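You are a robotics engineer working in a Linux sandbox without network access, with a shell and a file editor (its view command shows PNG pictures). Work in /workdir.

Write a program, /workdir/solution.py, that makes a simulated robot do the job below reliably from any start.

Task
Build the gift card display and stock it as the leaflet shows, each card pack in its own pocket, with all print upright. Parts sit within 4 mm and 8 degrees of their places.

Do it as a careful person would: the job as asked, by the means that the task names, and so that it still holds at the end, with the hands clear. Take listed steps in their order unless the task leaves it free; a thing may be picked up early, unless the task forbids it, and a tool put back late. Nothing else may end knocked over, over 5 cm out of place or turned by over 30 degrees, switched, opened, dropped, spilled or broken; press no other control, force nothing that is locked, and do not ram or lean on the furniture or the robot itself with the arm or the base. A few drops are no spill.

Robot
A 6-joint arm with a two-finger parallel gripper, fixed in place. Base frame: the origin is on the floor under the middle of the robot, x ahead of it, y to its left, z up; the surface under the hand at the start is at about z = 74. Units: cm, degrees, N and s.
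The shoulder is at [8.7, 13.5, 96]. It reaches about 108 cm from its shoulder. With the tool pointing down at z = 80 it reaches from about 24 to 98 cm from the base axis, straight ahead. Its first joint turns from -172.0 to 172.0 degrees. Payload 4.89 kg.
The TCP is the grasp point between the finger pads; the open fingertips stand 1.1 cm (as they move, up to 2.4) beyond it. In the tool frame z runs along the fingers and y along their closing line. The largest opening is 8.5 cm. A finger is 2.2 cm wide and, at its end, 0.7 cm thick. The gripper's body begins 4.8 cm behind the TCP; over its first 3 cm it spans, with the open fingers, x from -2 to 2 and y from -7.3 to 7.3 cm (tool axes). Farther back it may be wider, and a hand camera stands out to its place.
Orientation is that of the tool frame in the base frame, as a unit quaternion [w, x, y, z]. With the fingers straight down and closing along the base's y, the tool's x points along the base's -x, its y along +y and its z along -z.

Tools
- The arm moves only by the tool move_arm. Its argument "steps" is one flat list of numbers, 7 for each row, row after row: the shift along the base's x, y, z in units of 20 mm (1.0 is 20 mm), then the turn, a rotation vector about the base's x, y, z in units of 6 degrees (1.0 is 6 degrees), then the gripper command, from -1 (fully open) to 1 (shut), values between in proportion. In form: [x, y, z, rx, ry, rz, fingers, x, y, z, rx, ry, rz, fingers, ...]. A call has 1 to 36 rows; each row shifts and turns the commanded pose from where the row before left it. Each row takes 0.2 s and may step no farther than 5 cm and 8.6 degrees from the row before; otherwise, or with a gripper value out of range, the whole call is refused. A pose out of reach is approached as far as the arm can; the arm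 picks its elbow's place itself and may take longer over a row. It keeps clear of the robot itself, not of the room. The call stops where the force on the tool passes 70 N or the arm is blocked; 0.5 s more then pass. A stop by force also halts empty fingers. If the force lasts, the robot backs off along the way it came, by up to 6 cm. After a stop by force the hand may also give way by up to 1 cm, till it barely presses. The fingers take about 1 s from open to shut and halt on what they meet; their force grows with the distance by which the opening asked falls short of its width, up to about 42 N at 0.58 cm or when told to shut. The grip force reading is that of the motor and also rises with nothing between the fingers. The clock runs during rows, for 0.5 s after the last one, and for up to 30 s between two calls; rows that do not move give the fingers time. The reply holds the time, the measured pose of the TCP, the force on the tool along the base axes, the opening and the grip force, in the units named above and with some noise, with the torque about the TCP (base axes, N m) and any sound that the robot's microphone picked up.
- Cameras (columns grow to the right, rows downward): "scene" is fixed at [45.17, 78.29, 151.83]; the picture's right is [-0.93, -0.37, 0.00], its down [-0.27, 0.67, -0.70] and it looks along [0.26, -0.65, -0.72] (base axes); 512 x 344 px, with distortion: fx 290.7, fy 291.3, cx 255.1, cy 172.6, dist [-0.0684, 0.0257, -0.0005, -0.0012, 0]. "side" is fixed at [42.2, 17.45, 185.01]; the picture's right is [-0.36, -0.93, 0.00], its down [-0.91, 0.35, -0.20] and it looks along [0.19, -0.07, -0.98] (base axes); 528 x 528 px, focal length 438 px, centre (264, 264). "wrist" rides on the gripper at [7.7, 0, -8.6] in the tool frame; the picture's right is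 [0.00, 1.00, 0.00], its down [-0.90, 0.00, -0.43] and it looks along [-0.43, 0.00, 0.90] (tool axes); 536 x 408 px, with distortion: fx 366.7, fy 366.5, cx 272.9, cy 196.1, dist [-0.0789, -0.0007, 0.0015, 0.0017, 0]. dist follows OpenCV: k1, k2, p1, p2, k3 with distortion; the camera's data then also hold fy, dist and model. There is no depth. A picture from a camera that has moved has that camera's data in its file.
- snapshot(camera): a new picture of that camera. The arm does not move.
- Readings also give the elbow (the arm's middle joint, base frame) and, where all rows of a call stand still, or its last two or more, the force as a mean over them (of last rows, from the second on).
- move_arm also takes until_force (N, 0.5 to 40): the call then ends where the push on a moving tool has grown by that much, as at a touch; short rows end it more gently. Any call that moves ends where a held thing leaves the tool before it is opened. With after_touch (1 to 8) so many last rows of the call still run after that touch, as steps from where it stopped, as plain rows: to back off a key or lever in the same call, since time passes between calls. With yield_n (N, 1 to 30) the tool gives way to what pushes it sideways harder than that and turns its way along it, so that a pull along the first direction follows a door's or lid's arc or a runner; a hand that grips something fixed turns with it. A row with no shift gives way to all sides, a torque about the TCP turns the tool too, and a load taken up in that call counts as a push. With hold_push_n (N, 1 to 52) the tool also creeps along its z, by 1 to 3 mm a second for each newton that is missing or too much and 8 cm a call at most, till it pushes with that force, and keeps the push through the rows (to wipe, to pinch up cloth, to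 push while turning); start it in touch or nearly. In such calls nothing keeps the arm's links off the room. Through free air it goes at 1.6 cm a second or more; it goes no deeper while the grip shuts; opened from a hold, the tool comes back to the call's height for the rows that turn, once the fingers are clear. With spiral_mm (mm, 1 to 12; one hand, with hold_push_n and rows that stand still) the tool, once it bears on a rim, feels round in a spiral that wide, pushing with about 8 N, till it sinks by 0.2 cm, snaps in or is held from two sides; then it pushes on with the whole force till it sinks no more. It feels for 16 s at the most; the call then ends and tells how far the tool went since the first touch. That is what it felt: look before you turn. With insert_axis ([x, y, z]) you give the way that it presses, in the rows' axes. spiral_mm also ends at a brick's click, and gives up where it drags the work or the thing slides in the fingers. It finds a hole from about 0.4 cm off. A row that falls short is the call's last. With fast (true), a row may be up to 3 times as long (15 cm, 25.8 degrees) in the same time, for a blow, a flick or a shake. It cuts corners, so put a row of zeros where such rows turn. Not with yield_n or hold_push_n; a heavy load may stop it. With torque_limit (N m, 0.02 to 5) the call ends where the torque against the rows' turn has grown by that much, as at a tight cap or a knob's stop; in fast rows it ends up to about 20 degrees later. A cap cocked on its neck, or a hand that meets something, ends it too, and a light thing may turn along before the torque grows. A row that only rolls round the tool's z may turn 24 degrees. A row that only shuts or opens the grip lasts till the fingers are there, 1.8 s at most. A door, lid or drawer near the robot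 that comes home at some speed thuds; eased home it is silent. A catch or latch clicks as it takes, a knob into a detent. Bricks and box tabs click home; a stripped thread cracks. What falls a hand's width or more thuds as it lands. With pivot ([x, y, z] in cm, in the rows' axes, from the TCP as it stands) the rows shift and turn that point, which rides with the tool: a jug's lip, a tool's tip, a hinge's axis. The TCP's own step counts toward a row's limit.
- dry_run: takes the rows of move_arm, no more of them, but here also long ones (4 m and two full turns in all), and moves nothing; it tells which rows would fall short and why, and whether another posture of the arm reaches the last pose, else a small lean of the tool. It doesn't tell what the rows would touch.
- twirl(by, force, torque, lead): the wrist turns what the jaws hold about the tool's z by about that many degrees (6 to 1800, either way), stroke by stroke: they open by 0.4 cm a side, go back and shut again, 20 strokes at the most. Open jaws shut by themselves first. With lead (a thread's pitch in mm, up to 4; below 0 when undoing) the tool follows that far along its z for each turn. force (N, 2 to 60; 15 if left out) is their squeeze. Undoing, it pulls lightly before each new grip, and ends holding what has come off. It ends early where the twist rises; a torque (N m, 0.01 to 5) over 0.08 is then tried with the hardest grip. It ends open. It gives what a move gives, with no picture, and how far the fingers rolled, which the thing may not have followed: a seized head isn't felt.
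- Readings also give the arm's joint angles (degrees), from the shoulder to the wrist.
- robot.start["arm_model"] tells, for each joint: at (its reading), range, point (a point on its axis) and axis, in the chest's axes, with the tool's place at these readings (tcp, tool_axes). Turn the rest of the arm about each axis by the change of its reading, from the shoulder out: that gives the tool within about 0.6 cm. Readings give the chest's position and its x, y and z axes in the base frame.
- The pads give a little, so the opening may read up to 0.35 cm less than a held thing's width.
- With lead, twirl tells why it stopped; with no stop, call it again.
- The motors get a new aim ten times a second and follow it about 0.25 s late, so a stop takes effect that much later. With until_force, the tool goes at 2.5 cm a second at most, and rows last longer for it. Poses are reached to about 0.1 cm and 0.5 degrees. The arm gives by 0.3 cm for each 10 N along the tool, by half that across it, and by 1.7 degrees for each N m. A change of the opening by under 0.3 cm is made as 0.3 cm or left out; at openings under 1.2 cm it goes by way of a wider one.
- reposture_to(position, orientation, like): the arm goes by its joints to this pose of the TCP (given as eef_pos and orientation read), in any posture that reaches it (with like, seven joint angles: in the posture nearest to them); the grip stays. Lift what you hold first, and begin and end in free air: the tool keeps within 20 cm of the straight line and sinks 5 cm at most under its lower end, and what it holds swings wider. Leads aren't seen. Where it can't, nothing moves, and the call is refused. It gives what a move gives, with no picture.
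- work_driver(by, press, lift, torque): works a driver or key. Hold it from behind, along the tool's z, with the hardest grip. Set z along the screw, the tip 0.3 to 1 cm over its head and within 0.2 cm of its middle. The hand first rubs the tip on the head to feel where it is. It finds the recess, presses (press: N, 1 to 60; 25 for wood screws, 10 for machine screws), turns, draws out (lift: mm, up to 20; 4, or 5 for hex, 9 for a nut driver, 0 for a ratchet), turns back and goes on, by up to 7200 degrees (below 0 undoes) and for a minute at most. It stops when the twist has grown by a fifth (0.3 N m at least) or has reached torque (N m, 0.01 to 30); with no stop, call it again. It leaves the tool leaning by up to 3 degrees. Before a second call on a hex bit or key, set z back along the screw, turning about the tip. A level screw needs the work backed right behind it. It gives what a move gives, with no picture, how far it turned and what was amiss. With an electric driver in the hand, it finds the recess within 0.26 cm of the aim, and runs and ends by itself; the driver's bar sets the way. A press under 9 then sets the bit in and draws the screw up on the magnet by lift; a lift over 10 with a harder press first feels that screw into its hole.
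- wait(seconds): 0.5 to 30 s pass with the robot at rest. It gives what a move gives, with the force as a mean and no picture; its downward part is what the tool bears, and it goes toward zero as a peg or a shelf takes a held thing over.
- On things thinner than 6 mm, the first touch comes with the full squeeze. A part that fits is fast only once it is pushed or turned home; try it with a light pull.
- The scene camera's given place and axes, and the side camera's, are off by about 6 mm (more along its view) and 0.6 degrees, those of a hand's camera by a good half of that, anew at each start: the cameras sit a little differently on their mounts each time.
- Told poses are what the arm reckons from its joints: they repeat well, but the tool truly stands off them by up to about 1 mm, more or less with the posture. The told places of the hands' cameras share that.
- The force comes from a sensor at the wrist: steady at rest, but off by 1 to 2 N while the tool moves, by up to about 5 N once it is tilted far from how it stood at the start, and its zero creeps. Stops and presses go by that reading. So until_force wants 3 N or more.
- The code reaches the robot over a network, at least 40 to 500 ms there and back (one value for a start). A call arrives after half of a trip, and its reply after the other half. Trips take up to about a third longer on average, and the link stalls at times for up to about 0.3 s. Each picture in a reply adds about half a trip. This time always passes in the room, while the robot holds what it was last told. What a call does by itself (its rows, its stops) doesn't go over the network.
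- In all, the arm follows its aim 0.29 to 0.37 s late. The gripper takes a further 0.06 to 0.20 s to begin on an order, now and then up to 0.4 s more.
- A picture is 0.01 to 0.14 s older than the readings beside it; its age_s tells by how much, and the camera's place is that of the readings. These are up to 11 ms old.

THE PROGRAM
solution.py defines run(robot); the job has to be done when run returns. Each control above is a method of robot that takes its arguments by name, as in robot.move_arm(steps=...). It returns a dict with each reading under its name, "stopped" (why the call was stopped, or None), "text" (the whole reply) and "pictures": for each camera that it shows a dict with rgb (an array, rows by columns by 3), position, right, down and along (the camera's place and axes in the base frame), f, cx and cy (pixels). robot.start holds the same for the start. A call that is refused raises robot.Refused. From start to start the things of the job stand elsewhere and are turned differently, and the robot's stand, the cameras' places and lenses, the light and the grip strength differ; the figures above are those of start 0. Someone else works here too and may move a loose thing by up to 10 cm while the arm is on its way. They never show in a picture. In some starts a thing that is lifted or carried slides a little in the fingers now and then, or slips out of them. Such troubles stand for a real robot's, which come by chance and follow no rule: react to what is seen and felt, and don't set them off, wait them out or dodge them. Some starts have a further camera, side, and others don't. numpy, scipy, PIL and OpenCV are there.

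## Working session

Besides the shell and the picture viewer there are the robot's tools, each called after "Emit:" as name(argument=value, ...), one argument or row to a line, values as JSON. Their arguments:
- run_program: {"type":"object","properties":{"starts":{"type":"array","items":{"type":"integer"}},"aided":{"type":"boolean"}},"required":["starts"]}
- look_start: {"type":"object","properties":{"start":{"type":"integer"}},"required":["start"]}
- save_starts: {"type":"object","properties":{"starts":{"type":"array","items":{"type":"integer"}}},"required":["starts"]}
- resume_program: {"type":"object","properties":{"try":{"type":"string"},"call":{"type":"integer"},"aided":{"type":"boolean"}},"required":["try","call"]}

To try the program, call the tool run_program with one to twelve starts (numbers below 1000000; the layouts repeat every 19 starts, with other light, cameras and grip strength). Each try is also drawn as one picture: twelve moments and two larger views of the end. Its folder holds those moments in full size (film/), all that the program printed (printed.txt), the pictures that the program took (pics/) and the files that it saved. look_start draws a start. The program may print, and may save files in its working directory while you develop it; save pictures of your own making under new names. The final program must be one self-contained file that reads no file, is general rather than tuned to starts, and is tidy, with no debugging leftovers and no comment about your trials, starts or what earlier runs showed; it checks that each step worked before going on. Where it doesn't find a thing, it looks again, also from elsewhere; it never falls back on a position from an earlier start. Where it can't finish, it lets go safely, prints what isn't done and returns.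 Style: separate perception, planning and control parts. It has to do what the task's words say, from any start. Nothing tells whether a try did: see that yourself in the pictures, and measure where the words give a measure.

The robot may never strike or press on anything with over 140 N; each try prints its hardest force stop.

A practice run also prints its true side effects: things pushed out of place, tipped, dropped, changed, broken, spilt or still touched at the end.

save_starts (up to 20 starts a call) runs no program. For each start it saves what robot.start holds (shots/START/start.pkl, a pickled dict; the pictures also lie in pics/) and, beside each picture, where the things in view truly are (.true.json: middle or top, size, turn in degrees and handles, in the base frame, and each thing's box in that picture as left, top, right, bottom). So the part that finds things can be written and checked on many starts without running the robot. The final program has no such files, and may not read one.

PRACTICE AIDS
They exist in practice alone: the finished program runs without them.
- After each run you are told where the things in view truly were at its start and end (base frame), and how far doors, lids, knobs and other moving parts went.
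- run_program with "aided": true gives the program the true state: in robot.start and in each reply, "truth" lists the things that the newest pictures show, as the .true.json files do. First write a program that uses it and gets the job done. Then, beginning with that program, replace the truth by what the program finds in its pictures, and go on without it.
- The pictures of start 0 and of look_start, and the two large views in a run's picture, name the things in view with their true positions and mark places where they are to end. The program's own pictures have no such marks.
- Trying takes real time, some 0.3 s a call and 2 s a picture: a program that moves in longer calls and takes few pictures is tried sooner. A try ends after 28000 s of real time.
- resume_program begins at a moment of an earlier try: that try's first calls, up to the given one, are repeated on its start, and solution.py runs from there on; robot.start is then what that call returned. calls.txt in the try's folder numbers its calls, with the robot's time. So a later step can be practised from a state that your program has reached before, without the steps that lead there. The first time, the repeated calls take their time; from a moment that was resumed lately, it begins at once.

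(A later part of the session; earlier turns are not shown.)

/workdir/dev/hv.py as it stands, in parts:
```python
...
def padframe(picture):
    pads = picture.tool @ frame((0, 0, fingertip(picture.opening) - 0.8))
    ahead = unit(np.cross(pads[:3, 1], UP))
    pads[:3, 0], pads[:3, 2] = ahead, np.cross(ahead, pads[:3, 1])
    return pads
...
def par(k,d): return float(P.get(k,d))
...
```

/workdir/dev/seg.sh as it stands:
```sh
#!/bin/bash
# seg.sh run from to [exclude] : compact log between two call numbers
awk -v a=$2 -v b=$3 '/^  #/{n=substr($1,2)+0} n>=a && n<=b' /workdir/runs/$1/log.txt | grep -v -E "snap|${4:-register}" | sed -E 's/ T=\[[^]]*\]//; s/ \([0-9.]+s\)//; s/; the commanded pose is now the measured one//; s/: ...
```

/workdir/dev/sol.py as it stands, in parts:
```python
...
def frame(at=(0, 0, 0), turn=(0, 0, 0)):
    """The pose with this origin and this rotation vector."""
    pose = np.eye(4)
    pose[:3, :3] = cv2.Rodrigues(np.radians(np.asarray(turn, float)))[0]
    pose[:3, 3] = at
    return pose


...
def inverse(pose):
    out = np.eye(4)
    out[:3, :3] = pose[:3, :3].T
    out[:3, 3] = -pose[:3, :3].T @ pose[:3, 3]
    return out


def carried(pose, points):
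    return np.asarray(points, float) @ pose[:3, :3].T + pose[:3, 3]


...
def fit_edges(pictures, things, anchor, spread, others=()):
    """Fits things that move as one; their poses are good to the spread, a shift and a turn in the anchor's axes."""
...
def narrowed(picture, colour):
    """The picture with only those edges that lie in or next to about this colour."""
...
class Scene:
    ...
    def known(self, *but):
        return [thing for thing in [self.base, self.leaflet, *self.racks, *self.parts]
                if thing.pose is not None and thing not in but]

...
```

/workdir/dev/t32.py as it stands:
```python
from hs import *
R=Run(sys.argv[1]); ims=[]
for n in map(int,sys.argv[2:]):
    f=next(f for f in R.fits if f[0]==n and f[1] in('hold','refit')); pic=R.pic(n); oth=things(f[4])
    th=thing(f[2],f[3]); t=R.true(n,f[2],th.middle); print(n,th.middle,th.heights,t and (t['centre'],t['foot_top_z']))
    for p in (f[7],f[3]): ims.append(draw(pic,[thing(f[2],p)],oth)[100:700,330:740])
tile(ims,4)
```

```bash
cd /workdir/dev; sed -i 's/\[100:700,330:740\]/[:,330:740]/' t32.py; OMP_NUM_THREADS=1 python t32.py 020_start116 325 368; ./seg.sh 020_start116 356 385 register | grep -v -E "^ #[0-9]+ 1r" | cut -c1-150;
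```

```text
325 [85.038  6.88  97.258] (np.float64(17.83797939504433), np.float64(28.70717651897212)) ([85.0, 6.7, 97.0], [90.9, 103.2])
368 [85.02   7.434 96.022] (np.float64(14.877435481695372), np.float64(29.64712012842537)) ([85.0, 6.8, 95.2], [89.2, 101.2])
refit: rack True [-0.07 0.01 -0.04 0 0 -0.2 ] sup 0.81 weak 0.75 of 104 n1
plan: header -> header tilt 4 tips [5.2 0 -7.6 0 0. 0 ] roll 0 open 2.4 back 4.0 lift 3.0
 #357 6r p=[84.93, 12.75, 104.57] F=[-1.1, -0.4, 0.6] w=8.48 
refit: header True [-0.29 0.02 0.17 -0.47 -2.11 -0.09] sup 0.93 weak 0.95 of 68 n1
 #359 2r p=[84.92, 12.75, 104.59] F=[-1.3, -0.8, 0.6] w=2.4 
 #360 12r 8 p=[85.14, 13.33, 100.58] F=[-0.5, -0.8, 1.2] w=2.4 
refit: header True [-0.44 -0.1 0.02 -0.48 0.44 -0.23] sup 0.67 weak 0.68 of 55 n1
 #362 4r 8 p=[85.08, 13.57, 100.51] F=[-0.6, -1.3, 1.0] w=2.4 
 #365 9r 8 p=[85.04, 13.26, 96.52] F=[-0.7, -0.6, 1.1] w=2.4 
 #366 2r p=[85.04, 13.26, 96.5] F=[-0.4, -0.5, 1.3] w=0.38 
 #367 9r p=[85.04, 13.27, 99.57] F=[-0.3, -0.7, -0.1] w=0.38 
hold_in: header True [0.98 0.01 0.7 -0.06 -6.91 -0.13] sup 0.64 weak 0.67 of 30 n80
take: hold [6.15 0.01 -9.3 -0.06 -6.83 -0.13]
plan_drop: hover 3.8 rel 0.0 open 1.3 back 4.0
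 #369 5r p=[85.02, 11.94, 102.11] F=[-0.3, -1.0, 0.0] w=0.38 
hold_in: header True [-0.53 0 -0.91 -0.01 3.48 0.01] sup 0.66 weak 0.66 of 33 n76
measure: part-seat [-0.61 -0.06 5. -0.23 3.48 0.01]
plan_drop: hover 3.8 rel 0.0 open 1.3 back 3.5
 #371 6r 8 p=[85.04, 12.02, 100.8] F=[0.2, -1.0, 0.3] w=0.38 
hold_in: header True [1.13 -0.01 0.16 0 -7.37 -0.01] sup 0.66 weak 0.67 of 29 n76
measure: part-seat [1.16 -0.08 4.08 0.19 -7.47 0.04]
 #377 7r 8 p=[85.04, 11.76, 101.26] F=[-0.1, -1.1, -0.2] w=0.38 
 #378 14r 15 p=[85.02, 11.79, 97.33] F=[0.1, -0.5, 3.7] w=0.38 
hold_in: header True [-0.56 -0.01 -0.91 0 3.54 0.02] sup 0.62 weak 0.60 of 33 n76
measure: part-seat [-0.62 -0.04 -0.91 -0.14 2.7 0.46]
 #380 2r p=[85.01, 11.77, 97.21] F=[-0.1, -0.4, 1.0] w=1.28 
 #381 8r 12 p=[85.07, 11.14, 100.58] F=[-0.1, -0.5, 0.3] w=1.28 
put: ok
 #383 2r p=[85.06, 11.15, 100.58] F=[0.1, -0.4, 0.2] w=8.51 
 #384 17r p=[67.44, 6.95, 103.53] F=[0.7, -0.2, 0.4] w=8.51 
find_at: == header [0.15 0.09 0.05 1.01 -0.16 -0.03] sup 0.89 weak 0.89 of 30 n1
plan: strip -> strip tilt 1 tips [-2. 0 -3.7 0 0 -180. ] roll 2 open 2.5 back 2.0 lift 2.3
```

View /workdir/view/a.png

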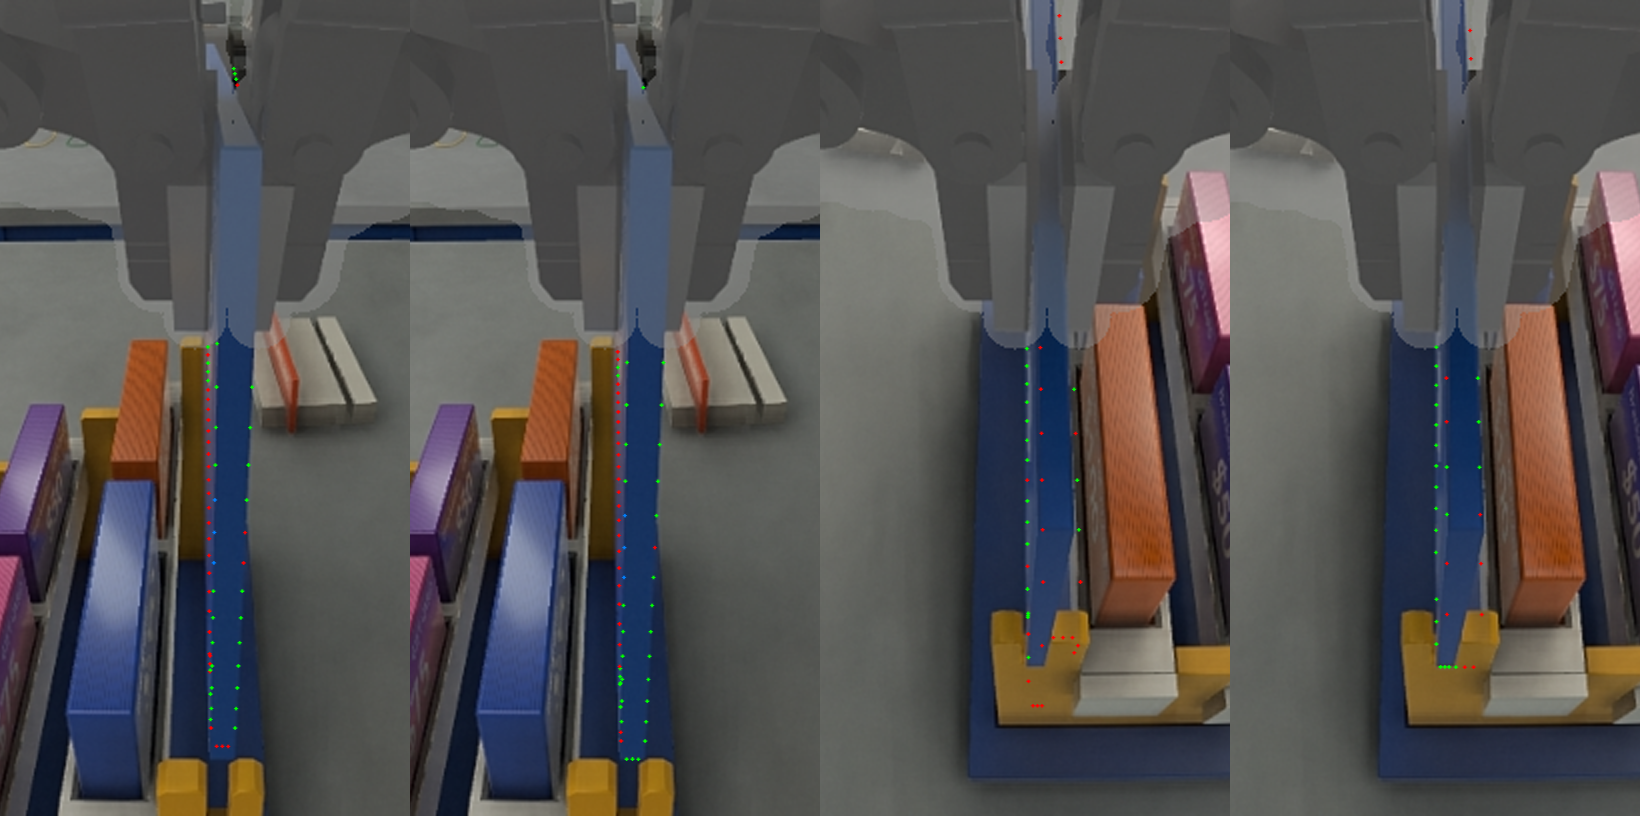

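```bash
cd /workdir/dev; cat >> hv.py <<'E'
def v4(self, picture, part, fresh=False, pressed=False, eased=False):
    picture, pads = narrowed(picture, part.colour), padframe(picture)
    across, lean = (0.15, 0.6) if fresh else (par('ac',0.02), par('le',0.08))
    lever = carried(inverse(pads) @ part.pose, part.shape.balance)[0]
    # slide, pivot, spread x, z, pivot, doubt
    likely = [(0, 0, (0.08 if fresh else 0.02, 0.06, 0.2), 0)]
    if fresh: likely.append((0, 0, (0.25, 0.25, 0.2), 0.07))
    if abs(lever) < 1.2: likely += [(slide, 0, (0.08, 0.3, par('sp',0.2)), 0.07 + 0.06 * slide) for slide in np.arange(0.3, 2.2, 0.3)]
    else: likely += [(0.1, np.sign(lever) * pivot, (0.05, 0.15, 2.0), par('g0',0.12) + 0.003 * pivot) for pivot in (1.5, 4, 7)]
    forced = [(0, pivot, (par('px',0.1), par('pz',0.2), 2.0), (0.12 if pressed else par('ex',0.22)) + 0.003 * abs(pivot)) for pivot in np.arange(-16, 17, 4)]
    best=(0.0,None)
    for slide, pivot, (x, z, turn), doubt in likely+forced:
        if best[0]>1.45-doubt: continue
        trial = replace(part, pose=pads @ frame((0, 0, -slide), (0, pivot, 0)) @ inverse(pads) @ part.pose)
        fit = fit_edges([picture], [trial], pads, (x, across, z, lean, turn, lean), self.known(part))
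        merit = fit.merit - doubt * np.clip(par('cn',30) / (fit.expected + 1), 1, 2)
        if fit.support > par('ms',0.6) and merit > best[0]:
            best = merit, fit.motion @ trial.pose
    if best[1] is not None:
        part.pose = best[1]
    return best[1] is not None
E
f(){ grep -v 019_ | sed -E 's/ +/ /g; s/\[ /[/g' | cut -c1-130; }; for p in ex=0.22 ex=0.22,ms=0.5,cn=40; do echo $p; P=$p OMP_NUM_THREADS=1 python evhold.py v4 | f; done
```

```text
ex=0.22
012_start40 d pack 1436P(-0.2,-0.6,6) 1
012_start52 k pack 504-(0.2,0.1,-7) 507-(0.2,0.3,-7) 509-(0.1,0.2,-7) 511-(0.1,0.1,-4) 514-(0.1,0.3,-5) 5
012_start52 n pack 653-(-0.1,0.2,-3) 657-(-0.1,0.1,-3) 661-(-0.1,0.1,-3) 3
016_start63 n pack 242F(-0.1,0.1,3) 246-(-0.2,0.2,3) 249-(-0.2,0.2,3) 252P(-0.2,0.2,3) 4
016_start65 header 342-(-0.1,0.4,-2) 1
016_start73 d pack 376-(0.1,-0.3,-3) 378-(0.2,-0.3,-3) 2
020_start110 k pack 311-(0.2,-0.5,7) 1
020_start112 e pack 278-(-0.2,0.0,2) 1
020_start112 k pack 477-(0.2,-0.1,2) 480-(0.1,-0.1,-2) 483-(0.2,-0.2,-2) 3
020_start112 n pack 505-(0.1,-0.0,2) 1
020_start116 header 368F(0.4,-0.9,8) 370-(1.0,-0.3,-2) 376-(0.7,-0.9,-3) 379-(1.2,0.4,3) 4
020_start116 strip 402-(0.1,-0.3,-3) 1
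side 174 rms [0.055 0.123 0.315]
shelf 76 rms [0.077 0.182 0.156]
pack 206 rms [0.099 0.123 1.414]
header 134 rms [0.171 0.145 0.841]
strip 142 rms [0.054 0.117 0.408]
time 0.1876431713063263 unseen 4
ex=0.22,ms=0.5,cn=40
012_start40 d pack 1436P(0.0,-0.8,1) 1
012_start52 k pack 514-(0.0,-0.0,-2) 1
016_start63 n pack 246-(-0.2,0.2,3) 249-(-0.2,0.2,3) 252P(-0.2,0.2,3) 3
016_start65 header 342-(-0.1,0.4,-2) 1
016_start73 d pack 376-(0.1,-0.3,-3) 378-(0.2,-0.3,-3) 2
020_start112 e pack 278-(-0.2,0.0,2) 1
020_start112 k pack 477-(0.2,-0.1,2) 480-(0.1,-0.1,-2) 483-(0.2,-0.2,-2) 3
020_start112 n pack 505-(0.1,-0.0,2) 1
020_start116 header 368F(1.1,0.2,-2) 370-(0.7,-0.5,-4) 376-(1.1,0.2,1) 379-(0.8,-0.0,-1) 4
020_start116 strip 402-(-0.2,0.1,3) 1
side 174 rms [0.055 0.123 0.315]
shelf 76 rms [0.077 0.182 0.156]
pack 206 rms [0.09 0.123 0.724]
header 134 rms [0.179 0.094 0.524]
strip 142 rms [0.054 0.118 0.395]
time 0.1840130937136515 unseen 0
```

```bash
cd /workdir/dev && ls && wc -l src/*.py && cat src/55_scene.py
```

```text
base.py
build.py
c0.npy
e1.py
e2.py
e3.py
e4.py
ed.py
ev.sh
evh_src.pkl
evh_v1.pkl
evh_v2.pkl
evh_v3.pkl
evh_v4.pkl
evhold.py
f_drop.py
f_dry.py
f_hand.py
f_log.py
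f_prec.py
f_survey.py
f_thin.py
hold.pkl
hs.py
hv.py
layouts.py
lg.sh
lib.py
m1.py
m2.py
meas.py
mkhold.py
mont.py
o1.txt
o2.txt
rl.py
s1.py
s2.py
s3.py
s4.py
s5.py
s6.py
s7.py
seg.sh
show.py
sol.py
src
src_v3
src_v4
src_v5
src_v6
t1.py
t10.py
t11.py
t12.py
t13.py
t14.py
t15.py
t16.py
t17.py
t18.py
t19.py
t2.py
t20.py
t21.py
t22.py
t23.py
t24.py
t25.py
t26.py
t27.py
t28.py
t3.py
t30.py
t31.py
t32.py
t4.py
t5.py
t6.py
t7.py
t8.py
t9.py
tr.py
truths.pkl
tt.py
v1.py
v2.py
v3.py
v4.py
v5.py
v6.py
x1.py
   86 src/10_geometry.py
  164 src/20_shapes.py
   39 src/30_hand.py
  318 src/40_edges.py
  147 src/50_finder.py
  251 src/55_scene.py
  173 src/60_kinematics.py
  319 src/70_planner.py
  109 src/80_control.py
  389 src/90_job.py
 1995 total
# ======================================================================================
# Perception: what stands where
# ======================================================================================

PACK_COLOURS = ('red', 'orange', 'green', 'blue', 'purple', 'pink')
FALLS = {SIDE: [(90, 0, 0), (-90, 0, 0)], HEADER: [(90, 0, 0)], STRIP: [(90, 0, 0)],
         SHELF: [(90, 0, 0), (0, 90, 0)], PACK: [(90, 0, 0), (0, 90, 0)]}


def freedom(thing, shift):
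    """The spread of a thing's pose if it may be off by this shift: what rests flat on the table stays flat."""
    turn = 5 * shift
    if thing.racked or thing.shape is LEAFLET:
        return shift, shift, 0.1, 2.0, 0.1, turn
    if np.abs(thing.pose[2, :3]).max() > 0.9995 and thing.heights[0] < 0.25:
        return shift, shift, 0.1, 0.1, 0.1, turn
    return shift, shift, shift / 2, turn, turn, turn


def leanings(thing):
    """The poses of a thing that is propped up along one edge or at one end, and else rests on the table."""
    pitch = np.degrees(2.5 / thing.shape.size[0])
    for way, turn in itertools.product((-1, 1), ((25, 0, 0), (50, 0, 0), (0, pitch, 0), (0, 2 * pitch, 0))):
        tilted = replace(thing, pose=thing.level @ frame(turn=way * np.array(turn)) @ inverse(thing.level) @ thing.pose)
        yield shifted(tilted.pose, -tilted.heights[0] * UP)


class Scene:
    """The things on the table; a thing's pose is None while it isn't known."""

    LIKELY, SURE, BEYOND_DOUBT = 0.72, 0.9, 1.15

    def __init__(self):
        self.camera = WristCamera()
        self.base, self.leaflet = Thing('base', BASE, 'blue'), Thing('leaflet', LEAFLET, 'white')
        self.parts = [Thing('header', HEADER, 'blue'), Thing('strip', STRIP, 'coral')]
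        self.parts += [Thing('side', SIDE, 'yellow') for _ in range(2)]
        self.parts += [Thing('shelf', SHELF, 'white') for _ in range(3)]
        self.parts += [Thing(f'{colour} pack', PACK, colour) for colour in PACK_COLOURS]
        self.racks = [Thing('rack', shape, 'white') for shape in (SIDE_RACK, SIGN_RACK)]

    def known(self, *but):
        return [thing for thing in [self.base, self.leaflet, *self.racks, *self.parts]
                if thing.pose is not None and thing not in but]

    def missing(self):
        return [thing for thing in [self.leaflet, *self.parts] if thing.pose is None]

    def sketch(self, pictures):
        """Places the base and the leaflet by colour alone, as the camera isn't calibrated yet."""
        for thing, pattern in ((self.base, resting_pattern(BASE, 'blue')), (self.leaflet, leaflet_pattern())):
            guesses = Scan(pictures, self.known(thing)).guesses(pattern, 1)
            thing.pose = guesses[0][1] if guesses and guesses[0][0] > 0.55 else None

    def guesses(self, thing, scan, fallen):
        """Poses that the thing may have: standing as it is laid out, or in any way if it may have fallen."""
        if thing.shape is LEAFLET:
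            return [pose for _, pose in scan.guesses(leaflet_pattern(), 2)]
        rests = [((0, 0, 0), RACK_FLOOR * (thing.shape in RACKS))]
        if fallen:
            rests += [*itertools.product(FALLS[thing.shape], (0.0, BASE_TOP)), ((0, 0, 0), BASE_TOP)]
        scored = [guess for rest in rests for guess in scan.guesses(resting_pattern(thing.shape, thing.colour, *rest))]
        scored = sorted(scored, key=lambda guess: -guess[0])[:10]
        poses = [pose for score, pose in scored if score > max(0.25, 0.7 * scored[0][0])]
        if fallen and thing.shape in (SHELF, HEADER):
            poses = [pose @ flip for pose in poses for flip in flips(thing.shape)[::2]]
        if thing.shape is SIDE:
            poses += [other.pose @ frame((0, way * 2 * RACKS[SIDE][1], 0)) for other in self.known(thing)
                      if other.shape is SIDE and other.racked for way in (-1, 1)]
        return poses if thing.last_seen is None else [*poses, thing.last_seen]

    def plausible(self, thing, pictures, others):
        """Whether a thing at this pose is clear of its likes and shows its colour; white tells too little."""
        points = carried(thing.pose, thing.shape.core)
        if any(other.shape.spans(carried(inverse(other.pose), points)).mean() > 0.2
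               for other in others if other.colour == thing.colour and other.shape not in (LEAFLET, BASE)):
            return False
        shades = []
        for picture in pictures:
            pixels = picture.project(points)
            seen = picture.shows(pixels) & ~hidden(picture.pose[:3, 3], points, others)
            shades += list(sampled(likeness(picture, thing.colour), pixels[seen]))
        return thing.colour == 'white' or sum(shades) >= 0.3 * len(shades)

    def best_fit(self, thing, pictures, poses, spread, best=(0.0, None)):
        """The merit and the pose that the best of these guesses comes to, if it beats the best so far."""
        others = self.known(thing)
        for pose in poses:
            trial = replace(thing, pose=pose)
            fit = fit_edges(pictures, [trial], trial.level, spread(trial), others)
            trial.pose = fit.motion @ pose
            if fit.merit > best[0] and fit.expected > 11 and self.plausible(trial, pictures, others):
                best = fit.merit, trial.pose
        return best

    def find(self, thing, pictures, area=TABLE_AREA, fallen=False):
        """Searches the pictures for the thing, and notes its pose if its edges bear it out."""
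        poses = self.guesses(thing, Scan(pictures, self.known(thing), area), fallen)
        best = self.best_fit(thing, pictures, poses, lambda trial: freedom(trial, 1.4))
        if fallen and best[0] < self.BEYOND_DOUBT and thing.shape is not LEAFLET:
            leaning = [pose for guess in poses[:4] for pose in leanings(replace(thing, pose=guess))]
            best = self.best_fit(thing, pictures, leaning, lambda _: (1.2, 1.2, 0.8, 14, 7, 7), (best[0] + 0.05, best[1]))
        thing.pose = best[1] if best[0] > self.LIKELY else None

    def find_missing(self, pictures, area=TABLE_AREA, fallen=False):
        found = self.missing()
        for thing in found:
            self.find(thing, pictures, area, fallen)
        found = [thing for thing in found if thing.pose is not None]
        for rack in self.racks:
            self.find_rack(rack, pictures)
        for part in found:
            self.face_print(part, pictures, either_way_up=abs(part.pose[2, 2]) < 0.7)

    def find_rack(self, rack, pictures):
        """A rack stands between the two parts that it holds, or to one side of a single one."""
        parts = [part for part in self.known() if part.racked and RACKS[part.shape][0] is rack.shape]
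        feet = np.reshape([part.pose[:3, 3] for part in parts], (-1, 3))
        if rack.pose is not None and rack.shape.spans(carried(inverse(rack.pose), feet)).all():
            self.refit(rack, pictures, freedom(rack, 0.8))
        elif len(parts) == 2:
            rack.pose = shifted(parts[0].level, (parts[1].pose - parts[0].pose)[:3, 3] / 2)
            rack.pose[2, 3] = TABLE_HEIGHT
        elif parts:
            poses = [parts[0].level @ frame((0, way * RACKS[parts[0].shape][1], TABLE_HEIGHT - parts[0].middle[2]))
                     for way in (-1, 1)]
            rack.pose = self.best_fit(rack, pictures, poses, lambda trial: freedom(trial, 0.4))[1]

    def refit(self, thing, pictures, spread):
        """Improves a known thing's pose; tells whether the pictures show it about there."""
        fit = fit_edges(pictures, [thing], thing.level, spread, self.known(thing))
        seen = fit.support > 0.5 and fit.weakest > 0.33
        if seen:
            thing.pose = fit.motion @ thing.pose
        return seen

    def forget_moved(self, things, pictures, merit):
        """Drops the poses of the things that the pictures should show, and don't show with this merit."""
        for thing in things:
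            fit = fit_edges(pictures, [thing], thing.level, freedom(thing, 0.4), self.known(thing))
            if fit.expected > 8 * len(pictures) and fit.merit < merit:
                thing.forget()

    def find_at(self, part, pictures, place):
        """Looks for a part in its place, or caught higher up and aslant; its pose is None if it isn't there."""
        def spread(_):
            return 0.3, 0.15, 0.3, 3, 1, 0.6

        best = self.best_fit(part, pictures, [place], spread)
        if best[0] < 1.05:
            caught = [shifted(place, rise * UP) @ frame(turn=(0, pitch, 0)) for rise in np.arange(0.5, 2.6, 0.5)
                      for pitch in np.degrees(np.arange(-2, 3) * min(rise, 1.0) / part.shape.size[0])]
            best = self.best_fit(part, pictures, caught, spread, (best[0] + 0.05, best[1]))
        part.forget()
        part.pose = best[1] if best[0] > self.SURE else None

    def ink(self, part, pose, pictures):
        """How many spots on the upper half of the part's front show print, and how many are seen."""
        length, thickness, height = part.shape.size
        spots = grid(np.linspace(-0.4, 0.4, 40) * length, [-thickness / 2], np.linspace(0.57, 0.9, 8) * height)
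        points, counts = carried(pose, spots), np.zeros(2)
        for picture in pictures:
            eye, pixels = picture.pose[:3, 3], picture.project(points)
            if angle_between(eye - pose[:3, 3], -pose[:3, 1]) < 72:
                pixels = pixels[picture.shows(pixels) & ~hidden(eye, points, self.known(part))]
                shades = sampled(picture.rgb, pixels).min(1)
                if len(shades) > 40:
                    counts += (shades > 1.25 * np.percentile(shades, 25) + 12).sum(), len(shades)
        return counts

    def face_print(self, part, pictures, either_way_up, enough=1.0):
        """Turns the frame of a printed part so that the print is in the upper half of its front.

        It stays as it is if that shows a large enough share of ink. Packs are printed on both faces.
        """
        if part.shape in PRINTED and part.pose is not None:
            count = 4 if either_way_up and part.shape is not HEADER else 2
            poses = [part.pose @ flip for flip in flips(part.shape)[:count]]
            counts = np.array([self.ink(part, pose, pictures) for pose in poses])
            if part.shape is PACK:
                counts = np.repeat(counts[::2] + counts[1::2], 2, axis=0)
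            part.pose = poses[np.argmax(np.minimum((counts[:, 0] + 2.4) / (counts[:, 1] + 40), enough))]

    def read_plan(self, pictures):
        """The pack colour of each pocket in the leaflet's plan, by (row, side); None if unclear."""
        pockets = list(itertools.product(range(len(NOTCHES)), (-1, 1)))
        votes = np.zeros((len(pockets), len(PACK_COLOURS)))
        for number, (row, side) in enumerate(pockets):
            drawn = grid(side * POCKET_X + np.linspace(-3, 3, 9), [SIDE_Y + NOTCHES[row][0]]) * PLAN_SCALE + PLAN_MIDDLE
            points = carried(self.leaflet.pose, np.insert(drawn, 1, -0.2, axis=1))
            seen = 1.0
            for picture in pictures:
                pixels = picture.project(points)
                pixels = pixels[picture.shows(pixels) & ~hidden(picture.pose[:3, 3], points, self.known())]
                votes[number] += [sampled(likeness(picture, colour), pixels).sum() for colour in PACK_COLOURS]
                seen += len(pixels)
            votes[number] /= seen
        rows, columns = linear_sum_assignment(-votes)
        if np.sort(votes[rows, columns])[1] < 0.3:
            return None
        return {pockets[row]: PACK_COLOURS[column] for row, column in zip(rows, columns)}

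    def hold_in(self, picture, part, fresh=False, pressed=False):
        """Refits a held part; tells whether it is seen.

        Between the pads it may have slid down or, if it is held off its balance, pivoted with the heavy end down.
        Pressed against something, it may have pivoted either way. Only a fresh grip is fitted across the pads.
        """
        picture, pads = narrowed(picture, part.colour), picture.tool @ frame((0, 0, fingertip(picture.opening) - 0.8))
        ahead = unit(np.cross(pads[:3, 1], UP))
        pads[:3, 0], pads[:3, 2] = ahead, np.cross(ahead, pads[:3, 1])
        across, lean = (0.15, 0.6) if fresh else (0.02, 0.08)
        still = 0.08 if fresh else 0.02, across, 0.06, lean, 0.2, lean
        slid, pivoted = (0.08, across, 0.3, lean, 0.2, lean), (0.05, across, 0.15, lean, 2.0, lean)
        lever, slides = carried(inverse(pads) @ part.pose, part.shape.balance)[0], np.arange(0, 2.2, 0.3)
        if fresh or abs(lever) < 1.2:
            likely = [(slide, 0, slid) for slide in slides[1:]]
        else:
            likely = [(0.1, np.sign(lever) * pivot, pivoted) for pivot in (1.5, 4, 7)]
        forced, best = itertools.product(slides, np.arange(-16, 17, 4), [pivoted]), (0.0, None)
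        for cases, enough in (([(0, 0, still), *likely], np.inf), (forced, self.BEYOND_DOUBT if pressed else 0.95)):
            for slide, pivot, spread in cases if best[0] < enough else ():
                trial = replace(part, pose=pads @ frame((0, 0, -slide), (0, pivot, 0)) @ inverse(pads) @ part.pose)
                fit = fit_edges([picture], [trial], pads, spread, self.known(part))
                doubt = 0.06 * slide + 0.003 * abs(pivot) + {still: 0, slid: 0.07, pivoted: 0.12}[spread]
                merit = fit.merit - doubt * np.clip(30 / (fit.expected + 1), 1, 2)
                if fit.support > 0.6 and merit > best[0]:
                    best = merit, fit.motion @ trial.pose
        if best[1] is not None:
            part.pose = best[1]
        return best[1] is not None

    def register(self, pictures, display, reach=0.4, guess=None):
        """Shifts the display as a whole to where the pictures show it; False if they show that it is gone."""
        motion = np.eye(4) if guess is None else guess @ inverse(self.base.pose)
        trials = [replace(thing, pose=motion @ thing.pose) for thing in display]
        fit = fit_edges(pictures, trials, trials[0].level, (reach, reach, 0.1, 0.1, 0.1, 2 * reach), self.known(*display))
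        in_view = fit.expected > 50
        if in_view and fit.merit > self.LIKELY:
            for thing, trial in zip(display, trials):
                thing.pose = fit.motion @ trial.pose
            return True
        return guess is None and (fit.merit > 0.6 or not in_view)

    def relocate(self, pictures, display):
        """Searches the pictures for a display that has been moved; tells whether it is found."""
        guesses = Scan(pictures, self.known(*display)).guesses(resting_pattern(BASE, 'blue'))
        poses = [pose if pose[:3, 0] @ self.base.pose[:3, 0] > 0 else pose @ HALF_TURN for _, pose in guesses]
        return any(self.register(pictures, display, 2.0, pose) for pose in poses)
```

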